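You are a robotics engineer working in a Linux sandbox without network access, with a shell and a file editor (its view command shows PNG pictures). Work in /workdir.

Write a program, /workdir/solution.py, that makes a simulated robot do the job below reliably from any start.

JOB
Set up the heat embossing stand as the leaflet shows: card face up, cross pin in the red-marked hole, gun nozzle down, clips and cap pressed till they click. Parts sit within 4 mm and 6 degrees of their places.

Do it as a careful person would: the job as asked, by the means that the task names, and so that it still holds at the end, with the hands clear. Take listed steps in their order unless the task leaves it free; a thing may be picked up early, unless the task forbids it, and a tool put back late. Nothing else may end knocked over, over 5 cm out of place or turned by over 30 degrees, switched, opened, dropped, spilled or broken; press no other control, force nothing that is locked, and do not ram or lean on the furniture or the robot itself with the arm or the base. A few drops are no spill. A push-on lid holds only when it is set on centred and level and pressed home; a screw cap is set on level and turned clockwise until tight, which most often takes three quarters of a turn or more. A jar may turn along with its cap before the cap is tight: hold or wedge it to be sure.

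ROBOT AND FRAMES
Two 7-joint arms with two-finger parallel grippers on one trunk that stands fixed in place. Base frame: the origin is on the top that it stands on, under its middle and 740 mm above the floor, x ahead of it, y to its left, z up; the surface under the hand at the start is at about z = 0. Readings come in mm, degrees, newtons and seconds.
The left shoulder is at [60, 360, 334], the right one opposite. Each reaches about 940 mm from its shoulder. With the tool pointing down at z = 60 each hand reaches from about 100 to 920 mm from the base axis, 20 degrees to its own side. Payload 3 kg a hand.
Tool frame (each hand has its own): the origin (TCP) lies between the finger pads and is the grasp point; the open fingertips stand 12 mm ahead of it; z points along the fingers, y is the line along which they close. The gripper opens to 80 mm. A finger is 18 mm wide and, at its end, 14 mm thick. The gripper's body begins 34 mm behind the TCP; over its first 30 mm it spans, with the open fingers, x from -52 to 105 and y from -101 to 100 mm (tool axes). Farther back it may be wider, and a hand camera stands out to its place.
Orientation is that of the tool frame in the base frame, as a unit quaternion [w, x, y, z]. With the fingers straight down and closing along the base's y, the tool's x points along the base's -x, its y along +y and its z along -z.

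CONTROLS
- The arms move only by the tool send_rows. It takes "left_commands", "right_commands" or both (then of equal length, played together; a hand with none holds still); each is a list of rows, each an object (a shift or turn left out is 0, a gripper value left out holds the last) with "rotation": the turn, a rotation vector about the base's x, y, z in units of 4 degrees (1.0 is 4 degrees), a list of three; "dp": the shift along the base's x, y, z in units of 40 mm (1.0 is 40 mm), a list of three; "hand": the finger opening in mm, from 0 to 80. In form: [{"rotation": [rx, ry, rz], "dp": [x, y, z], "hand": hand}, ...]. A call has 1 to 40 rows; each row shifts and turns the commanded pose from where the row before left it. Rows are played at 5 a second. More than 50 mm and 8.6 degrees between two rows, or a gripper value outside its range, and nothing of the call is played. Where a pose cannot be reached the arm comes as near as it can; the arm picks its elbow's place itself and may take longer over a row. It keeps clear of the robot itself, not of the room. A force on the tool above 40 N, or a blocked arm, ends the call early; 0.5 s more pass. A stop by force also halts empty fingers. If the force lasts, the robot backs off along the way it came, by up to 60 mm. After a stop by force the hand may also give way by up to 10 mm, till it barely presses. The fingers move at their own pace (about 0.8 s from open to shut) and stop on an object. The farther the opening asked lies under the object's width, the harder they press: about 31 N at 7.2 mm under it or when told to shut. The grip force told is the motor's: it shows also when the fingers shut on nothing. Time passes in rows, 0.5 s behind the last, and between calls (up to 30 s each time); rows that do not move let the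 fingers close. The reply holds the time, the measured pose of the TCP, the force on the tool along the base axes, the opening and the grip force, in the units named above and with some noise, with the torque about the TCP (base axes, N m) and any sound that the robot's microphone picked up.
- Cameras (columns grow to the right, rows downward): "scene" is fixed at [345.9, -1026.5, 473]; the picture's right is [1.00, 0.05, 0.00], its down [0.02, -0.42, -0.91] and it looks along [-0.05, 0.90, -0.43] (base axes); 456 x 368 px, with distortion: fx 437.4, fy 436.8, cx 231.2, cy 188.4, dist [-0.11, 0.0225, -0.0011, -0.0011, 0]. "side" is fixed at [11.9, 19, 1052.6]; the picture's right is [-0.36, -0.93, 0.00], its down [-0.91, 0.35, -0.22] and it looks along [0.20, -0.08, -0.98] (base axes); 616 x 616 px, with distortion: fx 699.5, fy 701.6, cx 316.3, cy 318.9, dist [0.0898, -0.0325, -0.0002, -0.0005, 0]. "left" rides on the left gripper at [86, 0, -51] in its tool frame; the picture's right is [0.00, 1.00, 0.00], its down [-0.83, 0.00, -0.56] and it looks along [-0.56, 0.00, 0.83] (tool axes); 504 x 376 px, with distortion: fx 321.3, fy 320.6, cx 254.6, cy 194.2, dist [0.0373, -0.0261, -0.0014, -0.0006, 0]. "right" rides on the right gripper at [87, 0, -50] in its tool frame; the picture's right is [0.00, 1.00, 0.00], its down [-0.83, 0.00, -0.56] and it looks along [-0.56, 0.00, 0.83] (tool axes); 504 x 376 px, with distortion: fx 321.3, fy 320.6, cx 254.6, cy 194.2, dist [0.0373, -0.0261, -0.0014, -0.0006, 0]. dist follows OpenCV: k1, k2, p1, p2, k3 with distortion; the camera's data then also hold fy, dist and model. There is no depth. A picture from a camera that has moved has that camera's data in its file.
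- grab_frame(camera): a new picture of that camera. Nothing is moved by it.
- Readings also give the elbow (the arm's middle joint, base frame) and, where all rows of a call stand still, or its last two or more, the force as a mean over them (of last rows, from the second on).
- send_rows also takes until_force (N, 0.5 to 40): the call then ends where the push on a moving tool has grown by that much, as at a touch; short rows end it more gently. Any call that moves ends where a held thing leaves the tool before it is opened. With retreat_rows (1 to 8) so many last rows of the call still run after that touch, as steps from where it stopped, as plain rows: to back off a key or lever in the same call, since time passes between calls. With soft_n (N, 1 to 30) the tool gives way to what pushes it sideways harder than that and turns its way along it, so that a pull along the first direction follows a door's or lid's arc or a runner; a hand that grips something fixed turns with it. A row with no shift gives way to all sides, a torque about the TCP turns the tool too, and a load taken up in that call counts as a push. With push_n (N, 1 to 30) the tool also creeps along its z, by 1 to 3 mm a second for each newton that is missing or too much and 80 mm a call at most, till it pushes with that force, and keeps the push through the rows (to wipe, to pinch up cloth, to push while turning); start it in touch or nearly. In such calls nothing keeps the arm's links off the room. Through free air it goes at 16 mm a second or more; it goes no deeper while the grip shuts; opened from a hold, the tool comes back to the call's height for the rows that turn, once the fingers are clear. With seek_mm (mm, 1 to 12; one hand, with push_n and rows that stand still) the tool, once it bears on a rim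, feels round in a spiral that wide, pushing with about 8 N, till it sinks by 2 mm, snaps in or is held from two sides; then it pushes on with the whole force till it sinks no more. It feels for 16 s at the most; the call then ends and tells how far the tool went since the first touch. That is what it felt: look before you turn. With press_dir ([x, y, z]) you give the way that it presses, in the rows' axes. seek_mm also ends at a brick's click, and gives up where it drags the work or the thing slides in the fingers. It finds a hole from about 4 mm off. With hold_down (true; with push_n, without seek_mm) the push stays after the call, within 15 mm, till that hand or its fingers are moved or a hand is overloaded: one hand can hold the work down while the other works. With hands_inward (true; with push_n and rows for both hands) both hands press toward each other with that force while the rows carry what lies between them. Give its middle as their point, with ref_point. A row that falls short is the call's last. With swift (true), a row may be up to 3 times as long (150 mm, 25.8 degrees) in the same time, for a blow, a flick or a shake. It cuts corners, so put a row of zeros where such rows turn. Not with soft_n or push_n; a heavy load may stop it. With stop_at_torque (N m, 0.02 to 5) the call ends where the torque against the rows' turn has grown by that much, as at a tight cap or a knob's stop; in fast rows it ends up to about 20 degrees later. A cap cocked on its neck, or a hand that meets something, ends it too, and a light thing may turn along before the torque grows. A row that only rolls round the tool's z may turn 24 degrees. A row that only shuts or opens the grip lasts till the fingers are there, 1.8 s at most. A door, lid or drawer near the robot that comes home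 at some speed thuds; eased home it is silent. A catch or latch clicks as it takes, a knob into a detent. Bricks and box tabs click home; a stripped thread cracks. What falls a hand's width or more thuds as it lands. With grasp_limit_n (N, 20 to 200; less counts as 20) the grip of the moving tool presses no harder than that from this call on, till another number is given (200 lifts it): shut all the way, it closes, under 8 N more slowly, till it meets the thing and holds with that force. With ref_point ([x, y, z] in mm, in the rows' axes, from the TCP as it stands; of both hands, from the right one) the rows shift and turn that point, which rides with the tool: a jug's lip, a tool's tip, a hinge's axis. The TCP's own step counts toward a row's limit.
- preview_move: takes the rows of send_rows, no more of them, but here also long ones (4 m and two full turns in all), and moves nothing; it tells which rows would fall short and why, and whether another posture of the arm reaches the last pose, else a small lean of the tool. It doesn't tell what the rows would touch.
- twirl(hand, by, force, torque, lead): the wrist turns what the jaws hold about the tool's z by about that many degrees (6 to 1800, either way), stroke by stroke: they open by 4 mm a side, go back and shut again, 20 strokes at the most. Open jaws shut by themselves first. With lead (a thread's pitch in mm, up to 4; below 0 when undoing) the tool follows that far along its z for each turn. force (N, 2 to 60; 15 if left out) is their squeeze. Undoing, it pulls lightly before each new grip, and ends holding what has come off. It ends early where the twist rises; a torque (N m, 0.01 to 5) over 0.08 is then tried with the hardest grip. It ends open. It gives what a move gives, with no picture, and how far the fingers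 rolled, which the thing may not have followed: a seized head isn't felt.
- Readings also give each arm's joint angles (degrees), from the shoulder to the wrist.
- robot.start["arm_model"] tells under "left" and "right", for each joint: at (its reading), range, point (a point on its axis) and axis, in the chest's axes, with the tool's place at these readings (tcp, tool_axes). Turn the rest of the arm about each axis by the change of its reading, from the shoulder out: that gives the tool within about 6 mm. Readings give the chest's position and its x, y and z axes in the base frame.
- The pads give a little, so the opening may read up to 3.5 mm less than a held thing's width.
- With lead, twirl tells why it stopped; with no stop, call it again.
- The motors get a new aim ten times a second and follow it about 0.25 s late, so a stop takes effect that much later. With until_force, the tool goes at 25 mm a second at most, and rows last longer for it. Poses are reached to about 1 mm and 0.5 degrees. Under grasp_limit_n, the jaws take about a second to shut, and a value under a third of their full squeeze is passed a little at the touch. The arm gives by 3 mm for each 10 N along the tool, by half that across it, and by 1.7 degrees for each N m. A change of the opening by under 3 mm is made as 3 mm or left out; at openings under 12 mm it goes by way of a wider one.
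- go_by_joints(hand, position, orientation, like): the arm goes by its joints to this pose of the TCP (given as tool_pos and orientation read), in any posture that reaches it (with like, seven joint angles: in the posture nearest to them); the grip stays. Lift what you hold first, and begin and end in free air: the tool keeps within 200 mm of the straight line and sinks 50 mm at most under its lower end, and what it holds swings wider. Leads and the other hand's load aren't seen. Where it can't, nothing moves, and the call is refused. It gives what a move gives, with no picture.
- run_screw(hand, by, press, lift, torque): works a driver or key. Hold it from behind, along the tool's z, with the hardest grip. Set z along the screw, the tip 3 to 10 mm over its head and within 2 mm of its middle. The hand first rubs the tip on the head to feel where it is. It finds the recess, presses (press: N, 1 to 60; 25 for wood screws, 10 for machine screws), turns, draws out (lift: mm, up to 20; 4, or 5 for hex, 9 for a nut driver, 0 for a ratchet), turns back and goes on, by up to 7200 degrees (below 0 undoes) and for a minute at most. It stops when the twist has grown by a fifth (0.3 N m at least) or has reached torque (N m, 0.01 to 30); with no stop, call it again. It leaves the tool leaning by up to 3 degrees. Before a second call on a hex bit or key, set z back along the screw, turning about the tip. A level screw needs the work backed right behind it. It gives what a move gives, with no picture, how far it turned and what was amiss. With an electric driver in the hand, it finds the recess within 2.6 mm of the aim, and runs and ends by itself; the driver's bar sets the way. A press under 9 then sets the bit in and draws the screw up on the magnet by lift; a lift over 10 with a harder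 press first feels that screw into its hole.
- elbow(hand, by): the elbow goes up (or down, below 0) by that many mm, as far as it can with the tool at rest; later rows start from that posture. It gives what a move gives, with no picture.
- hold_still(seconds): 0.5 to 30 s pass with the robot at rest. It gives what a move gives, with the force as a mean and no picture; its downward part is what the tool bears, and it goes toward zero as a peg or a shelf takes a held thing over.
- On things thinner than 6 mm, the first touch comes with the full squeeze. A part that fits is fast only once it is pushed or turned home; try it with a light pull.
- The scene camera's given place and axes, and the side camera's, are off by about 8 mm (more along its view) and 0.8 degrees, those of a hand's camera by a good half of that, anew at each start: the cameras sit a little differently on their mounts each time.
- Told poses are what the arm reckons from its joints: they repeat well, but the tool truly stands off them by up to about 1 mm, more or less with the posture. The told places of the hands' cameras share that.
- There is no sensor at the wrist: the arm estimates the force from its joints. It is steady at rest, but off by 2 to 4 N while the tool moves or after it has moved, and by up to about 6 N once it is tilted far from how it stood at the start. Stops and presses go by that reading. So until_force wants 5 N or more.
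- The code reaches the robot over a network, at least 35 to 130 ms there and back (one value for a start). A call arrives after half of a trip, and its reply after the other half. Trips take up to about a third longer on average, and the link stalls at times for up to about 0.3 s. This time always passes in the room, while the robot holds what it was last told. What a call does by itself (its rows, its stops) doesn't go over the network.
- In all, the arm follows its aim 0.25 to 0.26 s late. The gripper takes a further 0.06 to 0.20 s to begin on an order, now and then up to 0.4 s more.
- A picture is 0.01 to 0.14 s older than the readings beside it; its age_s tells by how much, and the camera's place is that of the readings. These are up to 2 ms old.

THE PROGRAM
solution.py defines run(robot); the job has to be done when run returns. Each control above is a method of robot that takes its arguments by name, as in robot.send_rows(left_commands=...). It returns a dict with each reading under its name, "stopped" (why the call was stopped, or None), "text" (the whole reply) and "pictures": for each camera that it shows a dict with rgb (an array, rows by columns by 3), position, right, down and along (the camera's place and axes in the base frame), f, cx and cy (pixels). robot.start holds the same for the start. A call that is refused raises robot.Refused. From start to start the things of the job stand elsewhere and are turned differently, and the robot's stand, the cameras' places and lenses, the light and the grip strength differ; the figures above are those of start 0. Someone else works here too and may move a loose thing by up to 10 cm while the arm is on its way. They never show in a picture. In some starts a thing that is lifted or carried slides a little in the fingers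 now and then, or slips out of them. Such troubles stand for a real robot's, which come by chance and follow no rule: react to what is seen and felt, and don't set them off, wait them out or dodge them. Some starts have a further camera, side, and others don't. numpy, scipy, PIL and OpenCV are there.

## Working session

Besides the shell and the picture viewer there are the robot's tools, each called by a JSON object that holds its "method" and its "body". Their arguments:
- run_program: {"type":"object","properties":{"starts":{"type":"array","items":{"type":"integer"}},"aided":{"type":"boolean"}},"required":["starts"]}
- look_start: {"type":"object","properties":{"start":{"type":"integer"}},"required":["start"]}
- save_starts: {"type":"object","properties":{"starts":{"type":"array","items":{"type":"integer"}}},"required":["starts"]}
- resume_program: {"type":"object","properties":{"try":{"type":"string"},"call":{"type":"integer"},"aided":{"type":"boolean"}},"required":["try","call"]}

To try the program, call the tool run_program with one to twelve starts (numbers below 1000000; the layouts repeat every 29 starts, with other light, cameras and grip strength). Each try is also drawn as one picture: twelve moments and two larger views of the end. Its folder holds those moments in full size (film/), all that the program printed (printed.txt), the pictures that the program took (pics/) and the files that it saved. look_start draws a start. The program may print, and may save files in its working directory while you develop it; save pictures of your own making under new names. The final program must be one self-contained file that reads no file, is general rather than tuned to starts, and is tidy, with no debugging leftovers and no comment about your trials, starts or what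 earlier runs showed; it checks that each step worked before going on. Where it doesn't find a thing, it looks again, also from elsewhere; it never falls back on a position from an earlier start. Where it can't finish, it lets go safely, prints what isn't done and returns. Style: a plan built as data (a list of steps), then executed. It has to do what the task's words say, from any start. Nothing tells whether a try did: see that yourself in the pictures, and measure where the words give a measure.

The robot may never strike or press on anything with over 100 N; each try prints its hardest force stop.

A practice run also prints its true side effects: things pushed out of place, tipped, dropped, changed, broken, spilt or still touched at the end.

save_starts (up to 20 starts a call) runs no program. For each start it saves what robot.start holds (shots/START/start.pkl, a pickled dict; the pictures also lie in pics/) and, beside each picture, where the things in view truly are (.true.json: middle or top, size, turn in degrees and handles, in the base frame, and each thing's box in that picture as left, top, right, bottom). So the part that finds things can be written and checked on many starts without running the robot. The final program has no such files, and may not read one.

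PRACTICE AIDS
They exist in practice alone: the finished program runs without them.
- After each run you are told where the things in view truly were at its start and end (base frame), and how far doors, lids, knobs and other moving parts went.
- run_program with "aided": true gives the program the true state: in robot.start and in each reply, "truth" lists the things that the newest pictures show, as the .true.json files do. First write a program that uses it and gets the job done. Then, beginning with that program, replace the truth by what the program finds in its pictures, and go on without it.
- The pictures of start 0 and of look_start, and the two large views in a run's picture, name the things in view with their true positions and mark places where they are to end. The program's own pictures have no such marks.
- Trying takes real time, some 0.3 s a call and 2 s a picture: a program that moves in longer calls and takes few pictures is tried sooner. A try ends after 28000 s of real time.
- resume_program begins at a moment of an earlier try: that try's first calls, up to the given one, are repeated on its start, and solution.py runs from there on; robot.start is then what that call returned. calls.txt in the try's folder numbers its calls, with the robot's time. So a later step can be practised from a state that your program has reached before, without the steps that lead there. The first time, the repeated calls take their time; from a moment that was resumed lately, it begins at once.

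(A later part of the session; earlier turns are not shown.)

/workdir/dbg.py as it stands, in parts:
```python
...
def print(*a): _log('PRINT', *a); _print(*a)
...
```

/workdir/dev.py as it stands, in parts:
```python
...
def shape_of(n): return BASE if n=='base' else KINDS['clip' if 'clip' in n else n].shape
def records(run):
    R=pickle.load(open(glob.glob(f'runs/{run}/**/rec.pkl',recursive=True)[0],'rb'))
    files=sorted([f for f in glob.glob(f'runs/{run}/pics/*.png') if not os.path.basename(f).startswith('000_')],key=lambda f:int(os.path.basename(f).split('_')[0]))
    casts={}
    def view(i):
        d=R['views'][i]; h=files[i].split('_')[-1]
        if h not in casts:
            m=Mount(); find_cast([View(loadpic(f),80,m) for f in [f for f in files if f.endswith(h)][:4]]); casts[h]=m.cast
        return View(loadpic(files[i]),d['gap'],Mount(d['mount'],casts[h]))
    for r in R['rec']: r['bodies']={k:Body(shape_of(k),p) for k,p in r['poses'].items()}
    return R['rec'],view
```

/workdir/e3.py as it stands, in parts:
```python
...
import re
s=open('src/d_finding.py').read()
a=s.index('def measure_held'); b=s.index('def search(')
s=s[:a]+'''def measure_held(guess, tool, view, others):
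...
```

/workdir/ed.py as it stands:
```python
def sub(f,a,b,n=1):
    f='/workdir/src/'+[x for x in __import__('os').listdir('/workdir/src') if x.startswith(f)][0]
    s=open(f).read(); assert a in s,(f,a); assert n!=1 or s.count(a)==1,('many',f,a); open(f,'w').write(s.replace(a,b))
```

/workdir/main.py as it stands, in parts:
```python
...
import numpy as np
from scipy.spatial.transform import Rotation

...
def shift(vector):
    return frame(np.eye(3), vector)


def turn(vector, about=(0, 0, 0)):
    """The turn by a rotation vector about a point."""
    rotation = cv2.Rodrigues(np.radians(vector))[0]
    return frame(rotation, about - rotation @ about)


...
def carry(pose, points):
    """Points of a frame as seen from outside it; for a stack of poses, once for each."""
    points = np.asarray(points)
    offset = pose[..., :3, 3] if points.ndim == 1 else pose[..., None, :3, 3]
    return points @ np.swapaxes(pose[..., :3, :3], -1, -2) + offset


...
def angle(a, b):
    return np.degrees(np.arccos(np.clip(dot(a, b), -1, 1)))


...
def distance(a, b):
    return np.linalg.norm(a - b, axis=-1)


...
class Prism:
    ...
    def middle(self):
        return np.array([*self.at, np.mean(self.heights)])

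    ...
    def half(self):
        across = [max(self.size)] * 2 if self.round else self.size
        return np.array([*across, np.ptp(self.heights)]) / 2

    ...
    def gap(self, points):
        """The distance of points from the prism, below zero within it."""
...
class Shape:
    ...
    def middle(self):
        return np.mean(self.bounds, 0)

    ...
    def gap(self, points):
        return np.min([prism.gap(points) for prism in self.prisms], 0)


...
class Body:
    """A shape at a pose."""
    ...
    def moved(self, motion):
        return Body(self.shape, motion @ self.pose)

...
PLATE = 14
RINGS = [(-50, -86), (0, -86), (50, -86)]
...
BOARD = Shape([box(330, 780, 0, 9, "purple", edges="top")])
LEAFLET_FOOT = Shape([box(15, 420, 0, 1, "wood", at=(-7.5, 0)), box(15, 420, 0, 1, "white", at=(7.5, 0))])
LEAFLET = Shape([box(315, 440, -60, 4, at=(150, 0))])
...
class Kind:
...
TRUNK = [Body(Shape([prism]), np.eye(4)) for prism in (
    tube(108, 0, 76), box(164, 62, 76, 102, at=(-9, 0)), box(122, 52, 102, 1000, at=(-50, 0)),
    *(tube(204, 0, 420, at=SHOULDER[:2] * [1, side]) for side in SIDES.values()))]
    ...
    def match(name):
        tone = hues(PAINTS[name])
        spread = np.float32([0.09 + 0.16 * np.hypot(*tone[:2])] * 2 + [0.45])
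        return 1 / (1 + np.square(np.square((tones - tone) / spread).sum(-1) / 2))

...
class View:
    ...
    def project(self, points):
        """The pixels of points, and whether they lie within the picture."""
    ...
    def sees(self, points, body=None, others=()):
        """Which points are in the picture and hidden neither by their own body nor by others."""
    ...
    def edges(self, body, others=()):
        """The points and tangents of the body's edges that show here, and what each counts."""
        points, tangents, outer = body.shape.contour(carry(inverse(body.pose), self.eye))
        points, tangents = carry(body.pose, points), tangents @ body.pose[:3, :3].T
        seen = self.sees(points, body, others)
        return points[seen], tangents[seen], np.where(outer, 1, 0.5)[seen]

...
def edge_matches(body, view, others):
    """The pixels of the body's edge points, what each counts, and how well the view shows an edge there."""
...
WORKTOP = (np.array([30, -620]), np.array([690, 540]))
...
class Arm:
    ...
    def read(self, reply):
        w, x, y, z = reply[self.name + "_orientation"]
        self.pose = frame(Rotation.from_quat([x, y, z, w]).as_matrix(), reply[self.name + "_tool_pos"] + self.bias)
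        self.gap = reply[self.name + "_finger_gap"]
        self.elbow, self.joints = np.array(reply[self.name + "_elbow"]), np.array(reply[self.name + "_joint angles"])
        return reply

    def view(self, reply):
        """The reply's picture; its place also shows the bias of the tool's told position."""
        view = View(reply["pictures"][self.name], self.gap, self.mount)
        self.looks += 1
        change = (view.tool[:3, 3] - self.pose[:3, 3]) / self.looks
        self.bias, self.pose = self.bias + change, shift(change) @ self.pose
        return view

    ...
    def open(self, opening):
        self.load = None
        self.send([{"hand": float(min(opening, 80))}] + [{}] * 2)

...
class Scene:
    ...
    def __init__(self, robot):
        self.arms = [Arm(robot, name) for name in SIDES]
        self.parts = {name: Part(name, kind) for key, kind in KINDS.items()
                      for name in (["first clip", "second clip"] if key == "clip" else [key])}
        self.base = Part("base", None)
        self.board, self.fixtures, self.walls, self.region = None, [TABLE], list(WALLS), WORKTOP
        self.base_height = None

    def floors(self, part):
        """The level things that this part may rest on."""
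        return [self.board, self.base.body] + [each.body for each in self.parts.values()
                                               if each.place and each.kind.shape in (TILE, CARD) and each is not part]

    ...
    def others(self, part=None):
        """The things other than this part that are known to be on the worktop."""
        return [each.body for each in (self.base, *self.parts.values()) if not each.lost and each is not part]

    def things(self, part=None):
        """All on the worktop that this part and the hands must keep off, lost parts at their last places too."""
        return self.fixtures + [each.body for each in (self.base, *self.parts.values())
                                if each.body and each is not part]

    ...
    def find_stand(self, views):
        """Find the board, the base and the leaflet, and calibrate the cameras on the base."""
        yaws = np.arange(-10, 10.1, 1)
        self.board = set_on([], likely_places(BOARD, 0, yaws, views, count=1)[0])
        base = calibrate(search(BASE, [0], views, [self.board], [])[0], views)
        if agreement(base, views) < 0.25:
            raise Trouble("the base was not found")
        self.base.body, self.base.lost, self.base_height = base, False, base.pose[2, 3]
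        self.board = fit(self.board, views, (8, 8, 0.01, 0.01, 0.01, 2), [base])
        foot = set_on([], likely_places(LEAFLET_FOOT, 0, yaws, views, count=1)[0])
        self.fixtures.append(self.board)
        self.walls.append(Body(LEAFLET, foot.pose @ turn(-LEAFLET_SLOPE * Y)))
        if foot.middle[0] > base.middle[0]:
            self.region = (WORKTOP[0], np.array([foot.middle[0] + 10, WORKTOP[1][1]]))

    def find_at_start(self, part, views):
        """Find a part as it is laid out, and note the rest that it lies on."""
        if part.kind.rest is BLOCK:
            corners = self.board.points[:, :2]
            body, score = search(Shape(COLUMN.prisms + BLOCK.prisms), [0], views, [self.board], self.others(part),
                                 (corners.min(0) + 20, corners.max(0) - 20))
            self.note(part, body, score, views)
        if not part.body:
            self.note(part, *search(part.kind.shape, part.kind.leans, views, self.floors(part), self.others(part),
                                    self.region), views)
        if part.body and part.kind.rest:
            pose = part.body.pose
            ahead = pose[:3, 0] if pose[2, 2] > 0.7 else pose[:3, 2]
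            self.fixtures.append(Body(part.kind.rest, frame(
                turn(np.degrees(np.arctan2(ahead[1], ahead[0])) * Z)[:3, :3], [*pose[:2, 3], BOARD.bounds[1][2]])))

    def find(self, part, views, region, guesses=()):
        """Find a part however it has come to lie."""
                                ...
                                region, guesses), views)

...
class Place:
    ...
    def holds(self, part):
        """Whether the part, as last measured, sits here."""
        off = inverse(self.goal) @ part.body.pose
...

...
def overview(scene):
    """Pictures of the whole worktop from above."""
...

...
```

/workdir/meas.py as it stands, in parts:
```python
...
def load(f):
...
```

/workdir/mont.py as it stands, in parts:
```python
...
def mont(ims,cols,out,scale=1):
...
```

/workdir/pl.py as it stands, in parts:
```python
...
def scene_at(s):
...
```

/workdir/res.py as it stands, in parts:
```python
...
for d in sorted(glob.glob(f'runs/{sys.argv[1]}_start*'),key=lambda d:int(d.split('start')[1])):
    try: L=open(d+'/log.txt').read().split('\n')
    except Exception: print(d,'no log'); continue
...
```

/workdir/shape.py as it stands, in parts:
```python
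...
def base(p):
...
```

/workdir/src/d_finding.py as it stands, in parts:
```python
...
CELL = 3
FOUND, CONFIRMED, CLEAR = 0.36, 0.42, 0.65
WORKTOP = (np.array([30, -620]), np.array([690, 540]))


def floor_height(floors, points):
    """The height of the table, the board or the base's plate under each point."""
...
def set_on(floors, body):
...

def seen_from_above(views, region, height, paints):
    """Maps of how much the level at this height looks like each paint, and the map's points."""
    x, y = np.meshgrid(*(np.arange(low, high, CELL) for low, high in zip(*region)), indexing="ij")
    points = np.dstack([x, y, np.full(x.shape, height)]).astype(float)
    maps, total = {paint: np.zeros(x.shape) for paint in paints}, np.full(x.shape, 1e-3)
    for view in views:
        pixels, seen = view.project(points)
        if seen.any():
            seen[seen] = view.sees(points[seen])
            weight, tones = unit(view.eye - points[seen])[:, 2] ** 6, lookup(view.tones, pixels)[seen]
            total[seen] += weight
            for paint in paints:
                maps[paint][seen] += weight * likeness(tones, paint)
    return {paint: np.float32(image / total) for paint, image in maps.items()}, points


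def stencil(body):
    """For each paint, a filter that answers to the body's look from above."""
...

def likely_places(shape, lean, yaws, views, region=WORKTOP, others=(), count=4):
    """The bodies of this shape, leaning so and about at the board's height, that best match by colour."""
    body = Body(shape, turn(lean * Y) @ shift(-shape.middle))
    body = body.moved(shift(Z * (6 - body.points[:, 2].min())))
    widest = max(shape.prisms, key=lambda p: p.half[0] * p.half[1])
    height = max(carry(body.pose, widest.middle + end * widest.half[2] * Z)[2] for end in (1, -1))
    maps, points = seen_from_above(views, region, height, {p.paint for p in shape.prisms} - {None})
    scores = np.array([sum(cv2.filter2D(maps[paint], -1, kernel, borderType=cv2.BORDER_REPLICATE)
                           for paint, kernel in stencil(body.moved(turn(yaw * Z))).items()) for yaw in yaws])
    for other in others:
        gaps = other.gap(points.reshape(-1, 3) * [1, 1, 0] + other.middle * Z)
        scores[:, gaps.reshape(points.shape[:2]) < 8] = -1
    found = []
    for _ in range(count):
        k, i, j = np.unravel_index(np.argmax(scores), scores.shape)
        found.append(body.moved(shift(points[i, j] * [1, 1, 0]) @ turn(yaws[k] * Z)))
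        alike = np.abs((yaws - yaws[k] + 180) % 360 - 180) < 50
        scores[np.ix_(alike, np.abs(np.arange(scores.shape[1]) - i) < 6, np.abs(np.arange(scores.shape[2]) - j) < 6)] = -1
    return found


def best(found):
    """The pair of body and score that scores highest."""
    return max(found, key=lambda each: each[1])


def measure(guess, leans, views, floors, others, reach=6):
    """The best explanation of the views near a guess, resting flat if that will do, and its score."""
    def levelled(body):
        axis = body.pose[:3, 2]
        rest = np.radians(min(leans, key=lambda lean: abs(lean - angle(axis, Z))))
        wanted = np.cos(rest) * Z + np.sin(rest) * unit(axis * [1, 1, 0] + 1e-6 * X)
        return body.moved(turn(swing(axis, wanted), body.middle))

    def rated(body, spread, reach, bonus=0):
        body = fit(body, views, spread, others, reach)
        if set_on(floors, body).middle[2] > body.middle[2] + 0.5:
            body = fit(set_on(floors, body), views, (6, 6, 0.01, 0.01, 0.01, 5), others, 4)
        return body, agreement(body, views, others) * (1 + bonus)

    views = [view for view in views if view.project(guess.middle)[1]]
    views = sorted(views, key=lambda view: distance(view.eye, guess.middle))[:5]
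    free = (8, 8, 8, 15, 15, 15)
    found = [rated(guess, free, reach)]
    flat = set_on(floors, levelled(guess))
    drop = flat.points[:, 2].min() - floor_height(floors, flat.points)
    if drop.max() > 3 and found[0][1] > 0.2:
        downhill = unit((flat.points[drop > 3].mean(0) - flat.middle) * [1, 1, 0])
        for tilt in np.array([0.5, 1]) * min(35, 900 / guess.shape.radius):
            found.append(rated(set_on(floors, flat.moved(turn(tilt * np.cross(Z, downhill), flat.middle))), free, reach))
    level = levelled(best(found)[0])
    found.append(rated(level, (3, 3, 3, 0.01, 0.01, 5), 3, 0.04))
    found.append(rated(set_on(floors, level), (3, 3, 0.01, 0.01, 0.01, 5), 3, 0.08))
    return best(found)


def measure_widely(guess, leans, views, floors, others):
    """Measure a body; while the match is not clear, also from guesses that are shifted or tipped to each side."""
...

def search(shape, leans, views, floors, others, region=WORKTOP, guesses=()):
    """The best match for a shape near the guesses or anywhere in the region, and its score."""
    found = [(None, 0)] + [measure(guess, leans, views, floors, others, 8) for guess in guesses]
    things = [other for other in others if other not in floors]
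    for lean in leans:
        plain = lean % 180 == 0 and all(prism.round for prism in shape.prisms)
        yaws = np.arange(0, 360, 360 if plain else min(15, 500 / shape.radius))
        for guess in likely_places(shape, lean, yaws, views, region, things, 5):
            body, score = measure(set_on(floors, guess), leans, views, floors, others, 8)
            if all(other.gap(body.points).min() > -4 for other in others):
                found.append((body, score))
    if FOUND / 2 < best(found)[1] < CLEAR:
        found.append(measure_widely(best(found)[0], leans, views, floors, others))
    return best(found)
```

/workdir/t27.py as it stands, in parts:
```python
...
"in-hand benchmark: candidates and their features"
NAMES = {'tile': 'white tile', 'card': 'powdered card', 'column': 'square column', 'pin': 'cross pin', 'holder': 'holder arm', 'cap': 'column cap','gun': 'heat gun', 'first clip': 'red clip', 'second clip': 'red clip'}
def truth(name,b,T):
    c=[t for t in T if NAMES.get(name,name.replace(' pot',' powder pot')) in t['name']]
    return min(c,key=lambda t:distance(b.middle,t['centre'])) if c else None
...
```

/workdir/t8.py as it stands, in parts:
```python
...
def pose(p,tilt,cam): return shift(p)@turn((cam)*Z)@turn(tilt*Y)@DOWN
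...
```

```bash
cd /workdir; cat > lostcases.py <<'EOF'
"collect the searches for lost parts from recorded runs into lost/*.pkl (light: indices only)"
from dev import *
import re
NAMES = {'tile': 'white tile', 'card': 'powdered card', 'column': 'square column', 'pin': 'cross pin', 'holder': 'holder arm', 'cap': 'column cap','gun': 'heat gun', 'first clip': 'red clip', 'second clip': 'red clip'}
cases=[]
for d in sorted(glob.glob('runs/0[3-9][0-9]_start*')):
    run=d[5:]
    if int(run[:3])<37 or not os.path.exists(d+'/rec.pkl'): continue
    R=pickle.load(open(d+'/rec.pkl','rb')); L=open(d+'/log.txt').read().split('\n'); seen={}
    for a,b in zip(L,L[1:]):
        m=re.match(r'\[(\d+) \d+\] find ((?:first |second |gold |copper |silver )?\w+) (.*)',b)
        if not m or ' track ' not in a or not a.startswith(f'[{m[1]} '): continue
        rs=[r for r in R['rec'] if r['n']==int(m[1]) and r['tag']=='track']
        if not rs or not rs[-1]['truth']: continue
        r=rs[-1]; name=m[2]; key=NAMES.get(name,name.replace(' pot',' powder pot'))
        c=[t for t in r['truth'] if key in t['name']]
        if 'clip' in name:
            o=[p for k,p in r['poses'].items() if 'clip' in k and k!=name]
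            c=[t for t in c if not o or distance(o[0][:3,3],np.array(t['centre']))>20]
        if not c: continue
        t=c[0]; k=(name,tuple(np.round(np.array(t['centre'])/4)))
        seen[k]=seen.get(k,0)+1
        if seen[k]>2: continue
        cases.append(dict(run=run,n=int(m[1]),name=name,view=r['view'],truth=t,was=m[3],poses=r['poses']))
pickle.dump(cases,open('lostcases.pkl','wb'))
for i,c in enumerate(cases): print(i,c['run'],c['n'],c['name'],np.round(c['truth']['centre']),c['truth']['tilt'],'|',c['was'][:50])
EOF
python3 lostcases.py
```

```text
0 037_start18 116 card [403. -65.  33.] 0 | e[-15.9 50.5 -9. ] lean 0.0/0 yaw 90.1/-90
1 037_start18 179 card [403. -65.  33.] 0 | e[-12.9 51.6 -5. ] lean 7.7/0 yaw 90.1/-90
2 037_start20 83 tile [472. 291.  13.] 0 | e[0.9 -0.4 -0. ] lean 0.0/0 yaw -35.4/-126
3 037_start20 417 cap [217.  35.  17.] 0 | e[0.7 0.6 -0. ] lean 0.0/0
4 037_start21 196 gold pot [178.   0.  19.] 0 | e[-0.9 0. -0.2] lean 0.0/0
5 037_start21 218 gold pot [126.  76.  19.] 0 | e[-0.6 -0.2 -0.2] lean 0.0/0
6 037_start23 181 gold pot [ 203. -116.   19.] 0 | e[4.2 -1.1 6.6] lean 16.4/0
7 037_start24 121 card [337. 205.  20.] 0 | e[-0.7 -0.3 -1.4] lean 0.0/0 yaw 2.3/-88
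8 037_start25 219 gold pot [503. 212.  26.] 88 | e[-0.7 1.5 -0.2] lean 88.0/88
9 037_start27 252 silver pot [ 223. -153.   28.] 0 | e[1.8 -0.2 -0.2] lean 0.0/0
10 037_start27 478 card [352. -15.  33.] 0 | e[1.1 0. -1.4] lean 0.0/0 yaw -0.0/-90
11 037_start28 240 second clip [194.  80.  18.] 0 | e[-0.1 -0.5 -0. ] lean 0.0/0
12 039_start19 84 tile [509. 122.  12.] 9 | e[0.5 -0.5 -0.6] lean 8.1/9 yaw 104.6/-165
13 040_start0 218 copper pot [ 380. -286.   42.] 0 | e[1.4 -1.6 -0.4] lean 0.0/0
14 040_start0 330 pin [458. -57.  18.] 91 | e[1.7 -1.4 1.5] lean 93.5/91
15 040_start1 226 copper pot [ 310. -186.   28.] 180 | lost
16 040_start1 275 copper pot [ 310. -186.   28.] 180 | lost
17 040_start12 145 card [ 400. -165.   33.] 0 | e[2. 0.7 -1.7] lean 0.0/0 yaw -0.0/-90
18 040_start12 183 first clip [ 412. -218.   47.] 42 | e[1.2 1.7 -1.3] lean 36.9/42
19 040_start12 633 column [ 478. -165.  102.] 0 | e[0.8 -0.2 -1.1] lean 0.0/0 yaw -2.4/-90
20 040_start2 84 tile [402. -65.  27.] 0 | e[-1.4 0.6 0.3] lean 0.0/0 yaw 179.7/90
21 040_start2 144 first clip [294. 189.  18.] 0 | e[-0.6 -1.1 -0. ] lean 0.0/0
22 040_start2 288 silver pot [ 318. -147.   28.] 0 | e[-1.2 0.5 0.6] lean 0.0/0
23 040_start3 86 tile [452. 303.  11.] 9 | e[1.5 -0.1 -0.6] lean 8.0/9 yaw -179.4/-90
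24 040_start3 480 pin [ 432. -264.   18.] 91 | e[0.3 -0.6 -0. ] lean 90.0/91
25 040_start3 563 holder [376.  95.  25.] 0 | e[-0.1 -0.5 -0. ] lean 0.0/0 yaw 0.4/-89
26 040_start4 193 gold pot [ 109. -111.   17.] 88 | e[0.3 -1.2 -0.2] lean 88.0/88
27 040_start4 294 copper pot [199.  31.  19.] 0 | e[-0.5 -0.7 -0.2] lean 0.0/0
28 040_start4 353 silver pot [432. -90.  40.] 88 | e[-0. -0.3 -1. ] lean 88.0/88
29 040_start4 462 pin [ 297. -224.   18.] 91 | e[0.3 -0.5 -0. ] lean 90.0/91
30 041_start11 222 copper pot [ 186. -164.   17.] 88 | e[-0.9 2. -0.2] lean 88.0/88
31 041_start13 112 card [379. 305.  20.] 0 | e[0.2 0.6 -2.8] lean 0.0/0 yaw 0.0/-90
32 041_start16 113 card [403. -65.  33.] 0 | e[1.2 -0.3 -2.1] lean 0.0/0 yaw 0.2/-90
33 041_start16 199 gold pot [ 182. -146.   17.] 88 | e[0.3 1.4 -0.2] lean 88.0/88
34 041_start16 496 cap [336.  55.  17.] 0 | e[-0.1 0.7 -0. ] lean 0.0/0
35 041_start17 286 silver pot [ 348. -186.   26.] 88 | e[-0.5 0.3 -0.2] lean 88.0/88
36 041_start6 85 tile [555. 167.  12.] 14 | e[-2.3 -0.3 -0.2] lean 14.0/14 yaw 172.5/83
37 041_start6 312 silver pot [ 238. -109.   28.] 0 | e[-1.9 0.3 -0.2] lean 0.0/0
38 041_start8 83 tile [542. 230.  13.] 0 | e[-0.1 -0.2 -0. ] lean 0.0/0 yaw -148.0/-58
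39 042_start10 313 column [490.  86.  88.] 0 | e[0.7 -1.3 -0.2] lean 0.0/0 yaw 1.1/-88
40 042_start10 442 holder [396. 104.  32.] 90 | lost
41 042_start10 502 holder [396. 104.  32.] 90 | lost
42 042_start14 386 holder [ 448. -103.   46.] 12 | e[-12. -11.7 4. ] lean 0.0/12 yaw 0.4/-23
43 042_start14 408 holder [ 448. -103.   46.] 12 | e[-10.2 -12.5 4.8] lean 7.7/12 yaw -0.3/-23
44 042_start15 314 column [481. -26. 102.] 0 | e[-0.3 -0.3 -1.1] lean 0.0/0 yaw 0.4/-89
45 042_start15 430 holder [429. -65. 158.] 33 | lost
46 042_start15 482 holder [429. -65. 158.] 33 | lost
47 042_start6 215 gold pot [ 153. -185.   17.] 88 | e[-2.1 -0.4 -0.2] lean 88.0/88
48 042_start6 326 column [478. -65. 102.] 0 | e[-0.6 0.2 -1.5] lean 0.0/0 yaw 2.3/-90
49 042_start6 412 holder [371.  95.  25.] 0 | e[-0.3 -0.7 -0. ] lean 0.0/0 yaw 0.5/-90
50 042_start6 467 cap [ 40. 128.  14.] 84 | e[-0.5 -0.3 0.9] lean 97.6/84
51 042_start7 282 column [481. -76. 102.] 0 | e[-0.2 -0.7 -0.5] lean 0.0/0 yaw -4.8/-91
52 042_start7 382 holder [ 429. -115.  171.] 15 | e[8.8 0.4 -119.5] lean 8.8/15 yaw -0.7/-90
53 042_start7 410 holder [ 430. -115.  172.] 6 | e[8.1 1.1 -119.5] lean 7.5/6 yaw 0.7/-90
54 042_start7 438 holder [ 430. -115.  169.] 5 | e[7.9 2.2 -116.7] lean 7.5/5 yaw 3.0/-90
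55 042_start7 466 holder [ 430. -114.  169.] 6 | e[7.9 1.2 -116.6] lean 7.7/6 yaw 3.2/-90
56 042_start7 489 holder [ 432. -115.  126.] 3 | e[0.1 0.1 -0.2] lean 2.9/3 yaw 0.2/-90
57 042_start7 554 gun [ 533. -282.   32.] 90 | e[-0.5 -0.1 -0. ] lean 90.0/90
58 042_start9 352 holder [401. -37.  32.] 19 | e[2.2 -0.2 -0.8] lean 19.0/19 yaw 142.3/52
59 042_start9 398 cap [ 269. -161.   17.] 0 | e[1.6 -0.7 -0. ] lean 0.0/0
60 042_start9 432 cap [ 434. -164.  134.] 3 | e[67.6 -99.8 -87.8] lean 72.0/3
61 042_start9 450 cap [ 434. -164.  134.] 3 | e[40.7 -4. -103.2] lean 0.0/3
62 047_start104 112 card [404. -15.  33.] 0 | e[0.5 -0.4 -1. ] lean 0.0/0 yaw 0.1/-90
63 047_start104 222 copper pot [312.   4.  28.] 0 | e[0.4 1. -0.2] lean 0.0/0
64 047_start104 280 silver pot [196.  11.  17.] 88 | e[0.4 -0.3 -0.2] lean 88.0/88
65 047_start105 219 copper pot [ 162. -147.   17.] 88 | e[0.9 0.9 0.9] lean 88.0/88
66 047_start105 273 copper pot [406. 142.  28.] 0 | e[0.3 0.2 -0.2] lean 0.0/0
67 047_start107 235 copper pot [ 52. -46.  17.] 88 | e[-1.6 -1.5 -0.2] lean 88.0/88
68 047_start111 240 second clip [437. 215.  18.] 0 | e[0.5 -0.1 -0. ] lean 0.0/0
69 047_start112 185 gold pot [184. -44.  17.] 88 | e[-1.3 1.4 -0.2] lean 88.0/88
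70 049_start111 186 second clip [436. 198.  18.] 0 | e[0.6 0.2 -0. ] lean 0.0/0
71 049_start111 237 gold pot [205. -37.  28.] 0 | e[0.8 1.2 -0.2] lean 0.0/0
72 049_start116 119 first clip [211.  68.  18.] 0 | e[-0.3 -0.8 -0. ] lean 0.0/0
73 049_start116 359 pin [ 511. -263.    9.] 91 | e[-0.8 -0.9 -0. ] lean 90.0/91
74 049_start117 248 silver pot [ 162. -108.   19.] 0 | e[-0.3 -1. -0.2] lean 0.0/0
75 049_start120 273 silver pot [270.  -8.  28.] 0 | e[-0.4 -0.4 -0.2] lean 0.0/0
76 049_start121 82 tile [523. 287.  10.] 8 | e[-0.1 -1.5 -0.1] lean 7.8/8 yaw -23.8/67
77 049_start121 258 gold pot [435. 246.  28.] 0 | e[0.7 -1. -0.2] lean 0.0/0
78 050_start124 256 copper pot [ 252. -247.   28.] 0 | e[0.8 1.5 -0.2] lean 0.0/0
79 050_start125 183 gold pot [ 318. -215.   28.] 0 | e[0.4 -0.3 -0.2] lean 0.0/0
80 050_start126 309 column [491.  85.  88.] 0 | e[-0.5 -0.2 -0.2] lean 0.0/0 yaw -1.5/-90
81 050_start128 108 card [373. -31.  24.] 17 | lost
82 050_start128 177 card [373. -31.  24.] 17 | lost
83 050_start130 219 copper pot [296. -56.  28.] 0 | e[0.8 -0.1 -0.2] lean 0.0/0
84 050_start130 302 column [490.  36.  88.] 0 | e[0.3 -0.7 -0.2] lean 0.0/0 yaw -1.7/-90
85 050_start131 226 copper pot [ 310. -226.   26.] 88 | e[-0.9 -0.1 -0.2] lean 88.0/88
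86 050_start132 72 tile [644. 243.   4.] 0 | e[-66. -177.5 3.5] lean 0.0/0 yaw 179.8/-159
87 050_start132 96 tile [644. 243.   4.] 0 | e[-66.5 -177.1 -0. ] lean 0.0/0 yaw 179.9/-159
88 050_start133 217 copper pot [294. -51.  28.] 0 | e[-1.9 0.9 -0.2] lean 0.0/0
```

```bash
cd /workdir; cat pl.py; cat ed.py; cat fin.py; R=runs/042_start14/pics; python3 - <<'EOF'
import pickle,glob,os
from mont import mont
import cv2
C=pickle.load(open('lostcases.pkl','rb')); ims=[]
for i in (15,40,42,45,52,58,60,86):
    c=C[i]; files=sorted([f for f in glob.glob(f"runs/{c['run']}/pics/*.png") if not os.path.basename(f).startswith('000_')],key=lambda f:int(os.path.basename(f).split('_')[0]))
    im=cv2.imread(files[c['view']-1]); cv2.putText(im,f"{i} {c['name']}",(5,20),0,.7,(255,255,255),2); ims.append(im)
mont(ims,4,'v/s.png')
EOF
```

```text
from dev import *
"offline planning on saved scenes"
class Rob:
    def __init__(s,n): s.start=pickle.load(open(f'shots/{n}/start.pkl','rb'))
main.ring_colours=lambda *a:POWDERS; main.red_band=lambda b,v,h:h==87
def scene_at(s):
    d=pickle.load(open(f'scenes/{s}.pkl','rb')); sc=Scene(Rob(s))
    for k,p in d['poses'].items(): q=sc.base if k=='base' else sc.parts[k]; q.body=Body(shape_of(k),p); q.lost=False
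    sc.board=Body(BOARD,d['board']); sc.fixtures+=[sc.board]+[Body(Shape(a),b) for a,b in d['fixtures']]; sc.walls.append(Body(LEAFLET,d['leaflet'])); sc.base_height=sc.base.body.pose[2,3]
    for a in sc.arms: a.pose=a.parking
    return sc,make_plan(sc,[])
def tl(p): return f"{p[:3,3].round()} tilt {angle(p[:3,2],-Z):.0f} cam {np.degrees(np.arctan2(p[1,0],p[0,0])):.0f}"
def legs(sc,st):
    "number of legs needed, 0 if none"
    for n in range(1,5):
        l=best_leg(sc,st.part,st.place)
        if not l: return 0
        st.part.body=Body(st.part.kind.shape,l.leaving@l.grip.in_hand)
        if l.place is st.place: return n
    return -1
def done(st): st.part.body=Body(st.part.kind.shape,st.place.goal); st.part.place=st.place
if __name__=='__main__':
  for s in map(int,sys.argv[1:]):
    sc,plan=scene_at(s); o=''; t=time.time()
    for st in plan:
        n=legs(sc,st); done(st)
        if n!=1: o+=f' {st.part.name}:{n}'
    print(s,o,f'{time.time()-t:.0f}s',flush=True)
def sub(f,a,b,n=1):
    f='/workdir/src/'+[x for x in __import__('os').listdir('/workdir/src') if x.startswith(f)][0]
    s=open(f).read(); assert a in s,(f,a); assert n!=1 or s.count(a)==1,('many',f,a); open(f,'w').write(s.replace(a,b))
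import sys,glob,pickle,numpy as np
"fin.py run...: last true places relative to the base (aided runs)"
np.set_printoptions(precision=1,suppress=True,linewidth=220)
G={'white tile':(-28,35,27),'powdered card':(-28,35,32.5),'square column':(46,35,102),'cross pin':(46,30,110),'column cap':(43,35,181),'heat gun':(-33,35,175)}
for run in sys.argv[1:]:
  for d in sorted(glob.glob(f'runs/{run}_start*'),key=lambda d:int(d.split('start')[1])):
    try: T=pickle.load(open(d+'/rec.pkl','rb'))['rec'][-1]['truth']
    except Exception: continue
    if not T: continue
    b=np.array([t for t in T if t['name']=='stand base'][0]['centre'])*[1,1,0]
    print(d[5:].ljust(12),*[f"{k.split()[-1]}{np.array(t['centre'])-b-G[k]}" for k in G for t in T if k in t['name']])
```

View /workdir/v/s.png

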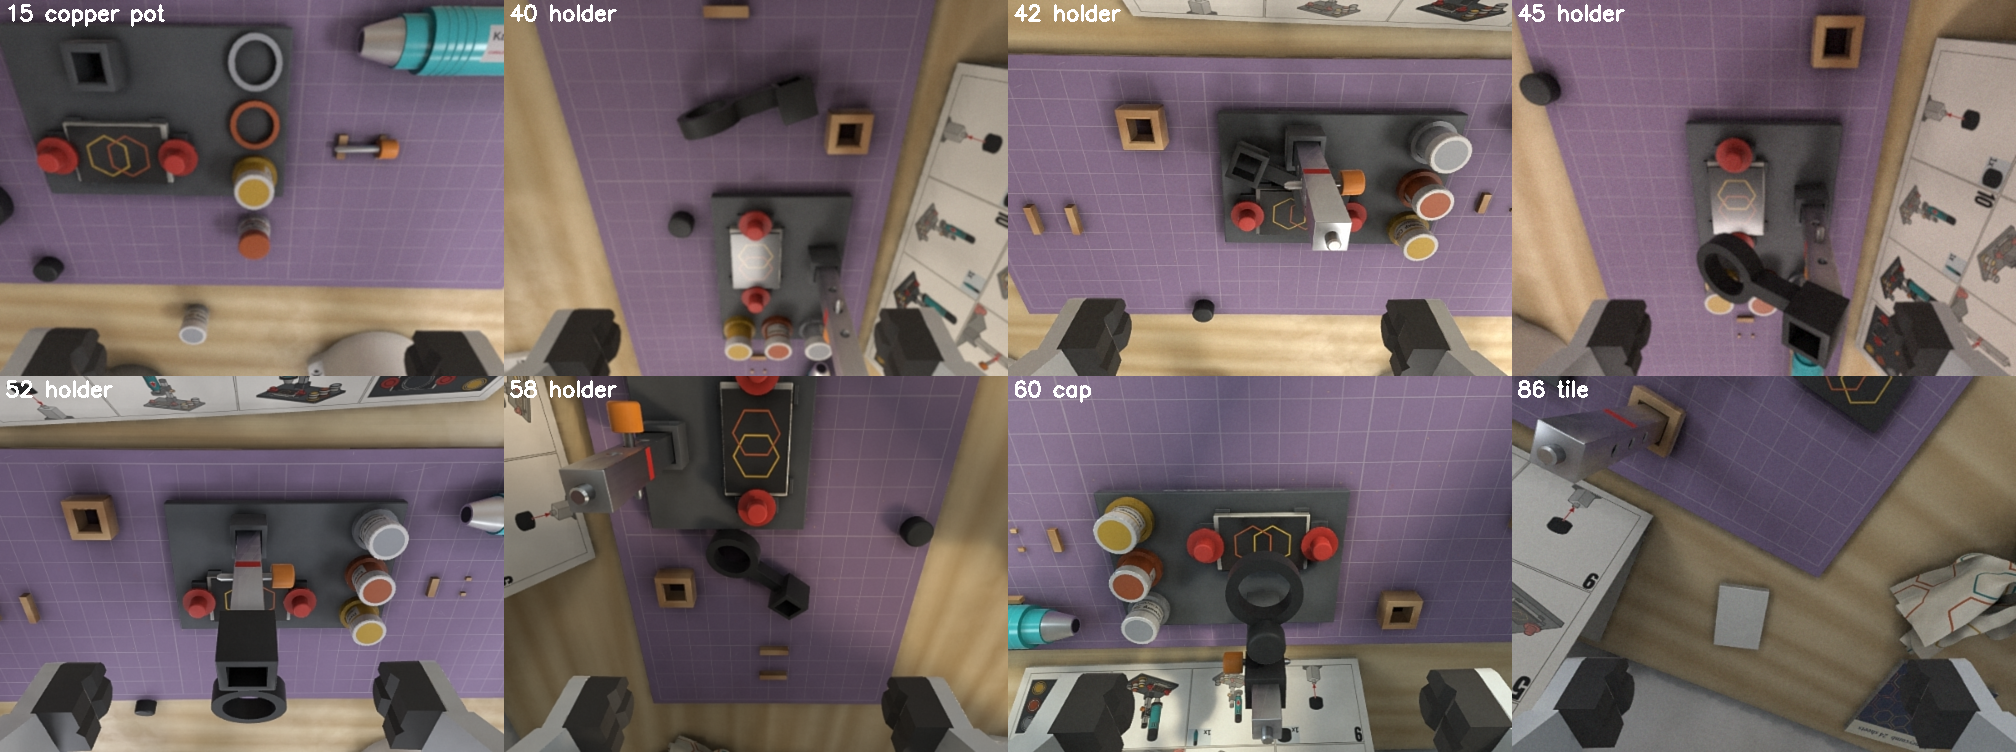

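```bash
cd /workdir; cp -r src src_050; cat > lb.py <<'EOF'
"lb.py [i ...]: benchmark of the search for lost parts"
from pl import *
from multiprocessing import Pool
C=pickle.load(open('lostcases.pkl','rb'))
def setup(i):
    c=C[i]; rec,view=records(c['run']); sc,plan=scene_at(int(c['run'].split('start')[1])%29)
    for k,q in [('base',sc.base),*sc.parts.items()]:
        q.lost=k not in c['poses']
        if not q.lost: q.body=Body(shape_of(k),c['poses'][k])
    part=sc.parts[c['name']]; part.lost=True
    for st in plan:
        if 'pot' not in st.part.name and not st.part.lost and st.place.holds(st.part): st.part.place=st.place
    views=[view(c['view']-k) for k in (2,1,0)]
    spot=carry(views[-1].told,340*Z); last=[r['poses'][c['name']] for r in rec if r['n']<c['n'] and c['name'] in r['poses']]
    if last: part.body=Body(part.kind.shape,last[-1])
    part.body=part.body.moved(shift(spot-part.body.middle))
    place=[st.place for st in plan if st.part is part][0]
    guesses=[Body(part.kind.shape, shift(-depth * place.direction) @ place.goal) for depth in range(0, place.travel, 14)]+[part.body]
    if 'pot' in part.name: guesses=[Body(part.kind.shape,sc.base.body.pose@shift([*r,PLATE])) for r in RINGS if not any(o.gap(carry(sc.base.body.pose,[[*r,30]]))[0]<0 for o in sc.others(part))][:1]+[part.body]
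    return c,sc,part,views,spot,guesses
def one(i):
    c,sc,part,views,spot,guesses=setup(i); t=time.process_time(); got={}
    note=sc.note; sc.note=lambda p,b,s,v:(got.update(b=b,s=s),note(p,b,s,v))
    sc.find(part,views,(spot[:2]-160,np.minimum(spot[:2]+160,WORKTOP[1])),guesses)
    T=c['truth']; b=got['b']; e=b.middle-T['centre'] if b else np.full(3,999.); lean=angle(b.pose[:3,2],-Z if part.name=='pin' else Z) if b else 0
    good=np.linalg.norm(e)<6 and abs(lean-T['tilt'])<9; inside=(abs(spot[:2]-T['centre'][:2])<160).all()
    tag='ok' if good and not part.lost else 'MISS' if part.lost and inside else 'away' if part.lost else 'FALSE'
    return i,tag,f"{i} {c['run']} {c['name']} {tag} score {got['s']:.2f} e{e.round(1)} lean {lean:.0f}/{T['tilt']} {time.process_time()-t:.0f}s",got['s'],time.process_time()-t
if __name__=='__main__':
    ids=[int(a) for a in sys.argv[1:]] or range(len(C))
    with Pool(2) as p: R=p.map(one,ids,1)
    for r in R:
        if r[1]!='ok' or r[3]<0.6 or len(sys.argv)>1: print(r[2])
    print({k:sum(r[1]==k for r in R) for k in ('ok','away','MISS','FALSE')},'mean cpu %.1f'%np.mean([r[4] for r in R]))
EOF
export OMP_NUM_THREADS=1 OPENBLAS_NUM_THREADS=1; time python3 lb.py
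```

```text
6 037_start23 gold pot ok score 0.57 e[-2.1  1.7  2.8] lean 0/0 9s
16 040_start1 copper pot ok score 0.49 e[ 0.4  0.  -0.2] lean 180/180 6s
18 040_start12 first clip FALSE score 0.52 e[ -5.    1.2 -10.3] lean 160/42 10s
24 040_start3 pin ok score 0.58 e[ 0.3 -0.6 -0. ] lean 90/91 6s
40 042_start10 holder FALSE score 0.38 e[  39.9 -165.6   18.9] lean 0/90 12s
41 042_start10 holder away score 0.36 e[  41.7 -169.8   19.4] lean 9/90 10s
42 042_start14 holder FALSE score 0.42 e[-12. -12.   4.] lean 0/12 14s
43 042_start14 holder FALSE score 0.44 e[-10.2 -12.5   4.8] lean 8/12 12s
45 042_start15 holder MISS score 0.31 e[   6.5    0.2 -107. ] lean 0/33 13s
46 042_start15 holder MISS score 0.32 e[   7.     0.5 -108.1] lean 9/33 13s
50 042_start6 cap FALSE score 0.72 e[-0.5 -0.3  0.9] lean 98/84 2s
60 042_start9 cap FALSE score 0.38 e[  67.8 -114.9  -90.9] lean 90/3 8s
61 042_start9 cap FALSE score 0.61 e[  41.1   -3.9 -103.2] lean 0/3 6s
67 047_start107 copper pot FALSE score 0.42 e[-4.9 -1.3  9.3] lean 150/88 6s
69 047_start112 gold pot FALSE score 0.38 e[17.9 -0.4  5.3] lean 166/88 8s
81 050_start128 card MISS score 0.33 e[103.6 -94.3   0.4] lean 0/17 7s
82 050_start128 card away score 0.33 e[ 104.4 -242.4   -1.1] lean 0/17 8s
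87 050_start132 tile FALSE score 0.44 e[ -42.5 -176.7   -0. ] lean 0/0 4s
{'ok': 74, 'away': 2, 'MISS': 3, 'FALSE': 10} mean cpu 4.9
real	3m47.781s
user	7m26.755s
sys	0m2.118s
```

```bash
cd /workdir; cat > e51.py <<'EOF'
from ed import sub
sub('a','from scipy.spatial.transform import Rotation','from scipy.optimize import linprog\nfrom scipy.spatial.transform import Rotation')
sub('d','''WORKTOP = (np.array([30, -620]), np.array([690, 540]))
''','''WORKTOP = (np.array([20, -640]), np.array([745, 595]))
LEVELS = np.arange(1, 60, 2)
''')
sub('d','''def seen_from_above(views, region, height, paints):
    """Maps of how much the level at this height looks like each paint, and the map's points."""
    x, y = np.meshgrid(*(np.arange(low, high, CELL) for low, high in zip(*region)), indexing="ij")
    points = np.dstack([x, y, np.full(x.shape, height)]).astype(float)
    maps, total = {paint: np.zeros(x.shape) for paint in paints}, np.full(x.shape, 1e-3)
    for view in views:
        pixels, seen = view.project(points)
        if seen.any():
            seen[seen] = view.sees(points[seen])
''','''def relief(things, points):
    """The highest of the levels that the things reach over each point."""
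    heights, points = np.zeros(len(points)), points * [1, 1, 0]
    for thing in things:
        close = thing.close(points, 0)
        gaps = thing.gap((points[close, None] + LEVELS[:, None] * Z).reshape(-1, 3))
        heights[close] = np.maximum(heights[close], (LEVELS * (gaps.reshape(-1, len(LEVELS)) < 1)).max(1))
    return heights


def settled(things, body):
    """The body lowered and tipped till its middle is as low as the things under it allow."""
    for _ in range(2):
        points = body.points
        x, y, _ = (points - body.middle).T
        rise, *tips = linprog([1, 0, 0], np.c_[-np.ones(len(x)), -y, x], points[:, 2] - relief(things, points),
                              bounds=[(None, None), (-0.25, 0.25), (-0.25, 0.25)]).x
        body = body.moved(shift(rise * Z) @ turn(np.degrees([*tips, 0]), body.middle))
    return body


def seen_from_above(views, points, paints, screens):
    """Maps of how much a grid of points looks like each paint."""
    maps, total = {paint: np.zeros(points.shape[:2]) for paint in paints}, np.full(points.shape[:2], 1e-3)
    for view in views:
        pixels, seen = view.project(points)
        if seen.any():
            seen[seen] = view.sees(points[seen], None, screens)
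''')
sub('d','for paint, image in maps.items()}, points','for paint, image in maps.items()}')
s=open('src/d_finding.py').read()
a=s.index('def likely_places'); b=s.index('def best(')
s=s[:a]+'''def likely_places(shape, lean, yaws, views, region=WORKTOP, floors=(), others=(), piled=False):
    """The bodies of this shape, leaning so, that best match by colour: on the bare floors, or piled on the others."""
    body = set_on([], Body(shape, turn(lean * Y) @ shift(-shape.middle)))
    widest = max(shape.prisms, key=lambda p: p.half[0] * p.half[1])
    height = max(carry(body.pose, widest.middle + end * widest.half[2] * Z)[2] for end in (1, -1))
    x, y = np.meshgrid(*(np.arange(low, high, CELL) for low, high in zip(*region)), indexing="ij")
    grid = np.c_[x.ravel(), y.ravel(), np.zeros(x.size)]
    bare, tops = floor_height(floors, grid).reshape(x.shape), relief(others, grid).reshape(x.shape)
    ground = np.dstack([x, y, np.maximum(bare, tops * piled)])
    maps = seen_from_above(views, ground + height * Z, {p.paint for p in shape.prisms} - {None},
                           [other for other in others if other.shape is LEAFLET])
    scores = np.array([sum(cv2.filter2D(maps[paint], -1, kernel, borderType=cv2.BORDER_REPLICATE)
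                           for paint, kernel in stencil(body.moved(turn(yaw * Z))).items()) for yaw in yaws])
    taken = cv2.dilate(np.uint8(tops > bare + 3), np.ones((5, 5), np.uint8))
    scores[:, (taken != piled) | (tops == LEVELS[-1])] = -1
    found = []
    for _ in range(5):
        k, i, j = np.unravel_index(np.argmax(scores), scores.shape)
        found.append(body.moved(shift(ground[i, j]) @ turn(yaws[k] * Z)))
        alike = np.abs((yaws - yaws[k] + 180) % 360 - 180) < 50
        scores[np.ix_(alike, *(np.abs(np.arange(size) - at) < 6 for size, at in zip(x.shape, (i, j))))] = -1
    return found


'''+s[b:]
a=s.index('    flat = set_on(floors, levelled(guess))'); b=s.index('    level = levelled(best')
s=s[:a]+'''    flat = set_on(floors, levelled(guess))
    if (relief(floors + others, flat.points) > 3 + floor_height(floors, flat.points).min()).any():
        found.append(rated(settled(floors + others, flat), free, reach))
'''+s[b:]
a=s.index('def search(')
s=s[:a]+'''def novelty(body, views, others):
    """The share of the edges found for a body that are not those of other things."""
    own = shown = 1e-3
    for view in views:
        pixels, counts, matches = edge_matches(body, view, others)
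        sketch = np.zeros(view.image.shape[:2], np.uint8)
        for other in others:
            points, tangents, _ = view.edges(other, [each for each in others if each is not other])
            ends = view.project(points[:, None] + 0.6 * other.shape.step * tangents[:, None] * [[1], [-1]])[0]
            cv2.polylines(sketch, list(np.int32(ends.round())), False, 1, 3)
        columns, rows = np.int32(pixels.round()).T
        own, shown = own + counts * matches @ (1 - sketch[rows, columns]), shown + counts @ matches
    return own / shown


def search(shape, leans, views, floors, others, region=WORKTOP, guesses=()):
    """The best match for a shape near the guesses or anywhere in the region, and its score."""
    def judged(body, score):
        if score < FOUND / 2 or any(other.gap(body.points).min() < -4 for other in others):
            return body, 0
        return body, score * min(1, novelty(body, views, others) / NOV)

    found = [(None, 0)] + [judged(*measure(guess, leans, views, floors, others, 8)) for guess in guesses]
    for piled in (False, True):
        for lean in leans if not piled or best(found)[1] < CLEAR else ():
            plain = lean % 180 == 0 and all(prism.round for prism in shape.prisms)
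            yaws = np.arange(0, 360, 360 if plain else min(15, 500 / shape.radius))
            found += [judged(*measure(set_on(floors, guess), leans, views, floors, others, 8))
                      for guess in likely_places(shape, lean, yaws, views, region, floors, others, piled)]
    if FOUND / 2 < best(found)[1] < CLEAR:
        found.append(judged(*measure_widely(best(found)[0], leans, views, floors, others)))
    return best(found)


NOV = 0.6
'''
open('src/d_finding.py','w').write(s)
EOF
python3 e51.py; grep -n "likely_places\|region" src/[e-i]*.py
```

```text
src/f_scene.py:56:        self.board, self.fixtures, self.walls, self.region = None, [TABLE], list(WALLS), WORKTOP
src/f_scene.py:91:        self.board = set_on([], likely_places(BOARD, 0, yaws, views, count=1)[0])
src/f_scene.py:97:        foot = set_on([], likely_places(LEAFLET_FOOT, 0, yaws, views, count=1)[0])
src/f_scene.py:101:            self.region = (WORKTOP[0], np.array([foot.middle[0] + 10, WORKTOP[1][1]]))
src/f_scene.py:112:                                    self.region), views)
src/f_scene.py:119:    def find(self, part, views, region, guesses=()):
src/f_scene.py:122:                                region, guesses), views)
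src/h_skills.py:72:    middle = likely_places(BASE, 0, np.arange(0, 360, 4), views, count=1)[0].middle
src/h_skills.py:104:        scene.find(part, views, (spot[:2] - 160, np.minimum(spot[:2] + 160, scene.region[1])), guesses)
src/h_skills.py:112:        scene.find(part, overview(scene), scene.region, guesses)
```

```bash
cd /workdir; cat > e52.py <<'EOF'
from ed import sub
sub('d','if other.shape is LEAFLET]','if other.shape.radius > 200]')
sub('d','''        if score < FOUND / 2 or any(other.gap(body.points).min() < -4 for other in others):
            return body, 0
        return body, score * min(1, novelty(body, views, others) / NOV)
''','''        return body, score > FOUND / 2 and score * min(1, novelty(body, views, others) / NOV)

    def apart(body, score):
        return judged(body, score * all(other.gap(body.points).min() > -4 for other in others))
''')
sub('d','found += [judged(*measure(set_on','found += [apart(*measure(set_on')
sub('f','''self.board, self.fixtures, self.walls, self.region = None, [TABLE], list(WALLS), WORKTOP
        self.base_height = None''','''self.board, self.base_height, self.fixtures, self.walls = None, None, [TABLE], list(WALLS)''')
sub('f','set_on([], likely_places(BOARD, 0, yaws, views, count=1)[0])','likely_places(BOARD, 0, yaws, views)[0]')
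sub('f','set_on([], likely_places(LEAFLET_FOOT, 0, yaws, views, count=1)[0])','likely_places(LEAFLET_FOOT, 0, yaws, views)[0]')
sub('f','''        if foot.middle[0] > base.middle[0]:
            self.region = (WORKTOP[0], np.array([foot.middle[0] + 10, WORKTOP[1][1]]))
''','')
sub('f','''            self.note(part, *search(part.kind.shape, part.kind.leans, views, self.floors(part), self.others(part),
                                    self.region), views)''','''            self.find(part, views, part.kind.leans)''')
sub('f','''    def find(self, part, views, region, guesses=()):
        """Find a part however it has come to lie."""
        self.note(part, *search(part.kind.shape, part.kind.lies, views, self.floors(part), self.others(part) + TRUNK,
                                region, guesses), views)''','''    def find(self, part, views, leans, region=WORKTOP, guesses=()):
        others = self.others(part) + self.walls + TRUNK
        self.note(part, *search(part.kind.shape, leans, views, self.floors(part), others, region, guesses), views)''')
sub('h','np.arange(0, 360, 4), views, count=1)','np.arange(0, 360, 4), views)')
sub('h','scene.find(part, views, (spot[:2] - 160, np.minimum(spot[:2] + 160, scene.region[1])), guesses)','scene.find(part, views, part.kind.lies, (spot[:2] - 160, spot[:2] + 160), guesses)')
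sub('h','scene.find(part, overview(scene), scene.region, guesses)','scene.find(part, overview(scene), part.kind.lies, WORKTOP, guesses)')
EOF
python3 e52.py; sed -i 's/sc.find(part,views,(spot\[:2\]-160,np.minimum(spot\[:2\]+160,WORKTOP\[1\])),guesses)/sc.find(part,views,part.kind.lies,(spot[:2]-160,spot[:2]+160),guesses)/' lb.py; export OMP_NUM_THREADS=1 OPENBLAS_NUM_THREADS=1; time python3 lb.py
```

```text
6 037_start23 gold pot ok score 0.51 e[-1.6  1.7  2.2] lean 0/0 20s
10 037_start27 card ok score 0.60 e[ 0.8  0.1 -1.1] lean 0/0 9s
13 040_start0 copper pot ok score 0.58 e[ 1.4 -1.6 -0.4] lean 0/0 17s
16 040_start1 copper pot ok score 0.50 e[ 0.4  0.  -0.2] lean 180/180 16s
18 040_start12 first clip FALSE score 0.53 e[-10.    0.1 -11.4] lean 135/42 21s
24 040_start3 pin ok score 0.58 e[ 0.3 -0.6 -0. ] lean 90/91 12s
40 042_start10 holder MISS score 0.35 e[-0.3  4.5 -7. ] lean 0/90 16s
41 042_start10 holder away score 0.08 e[  61.6 -268.7    6.9] lean 0/90 14s
42 042_start14 holder MISS score 0.20 e[  1.7 -72.9   7.6] lean 21/12 21s
43 042_start14 holder FALSE score 0.43 e[-21.5 -62.4   4.3] lean 10/12 21s
45 042_start15 holder MISS score 0.14 e[ -19.9 -103.7  -88.9] lean 34/33 14s
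46 042_start15 holder MISS score 0.09 e[   6.4    0.9 -107.3] lean 0/33 15s
50 042_start6 cap FALSE score 0.72 e[-0.5 -0.3  0.9] lean 98/84 4s
60 042_start9 cap MISS score 0.32 e[  64.7 -114.5  -99.1] lean 0/3 20s
61 042_start9 cap FALSE score 0.55 e[ 158.8 -253.8 -119. ] lean 99/3 14s
67 047_start107 copper pot MISS score 0.32 e[ 0.9 -0.7  1.8] lean 0/88 14s
81 050_start128 card MISS score 0.23 e[ 17.9 -37.1   9.6] lean 34/17 11s
82 050_start128 card away score 0.12 e[ 95.7 -85.8   6.6] lean 0/17 8s
87 050_start132 tile FALSE score 0.45 e[ -66.8 -181.3    6.7] lean 11/0 7s
{'ok': 75, 'away': 2, 'MISS': 7, 'FALSE': 5} mean cpu 8.7
real	6m35.720s
user	13m0.331s
sys	0m1.324s
```

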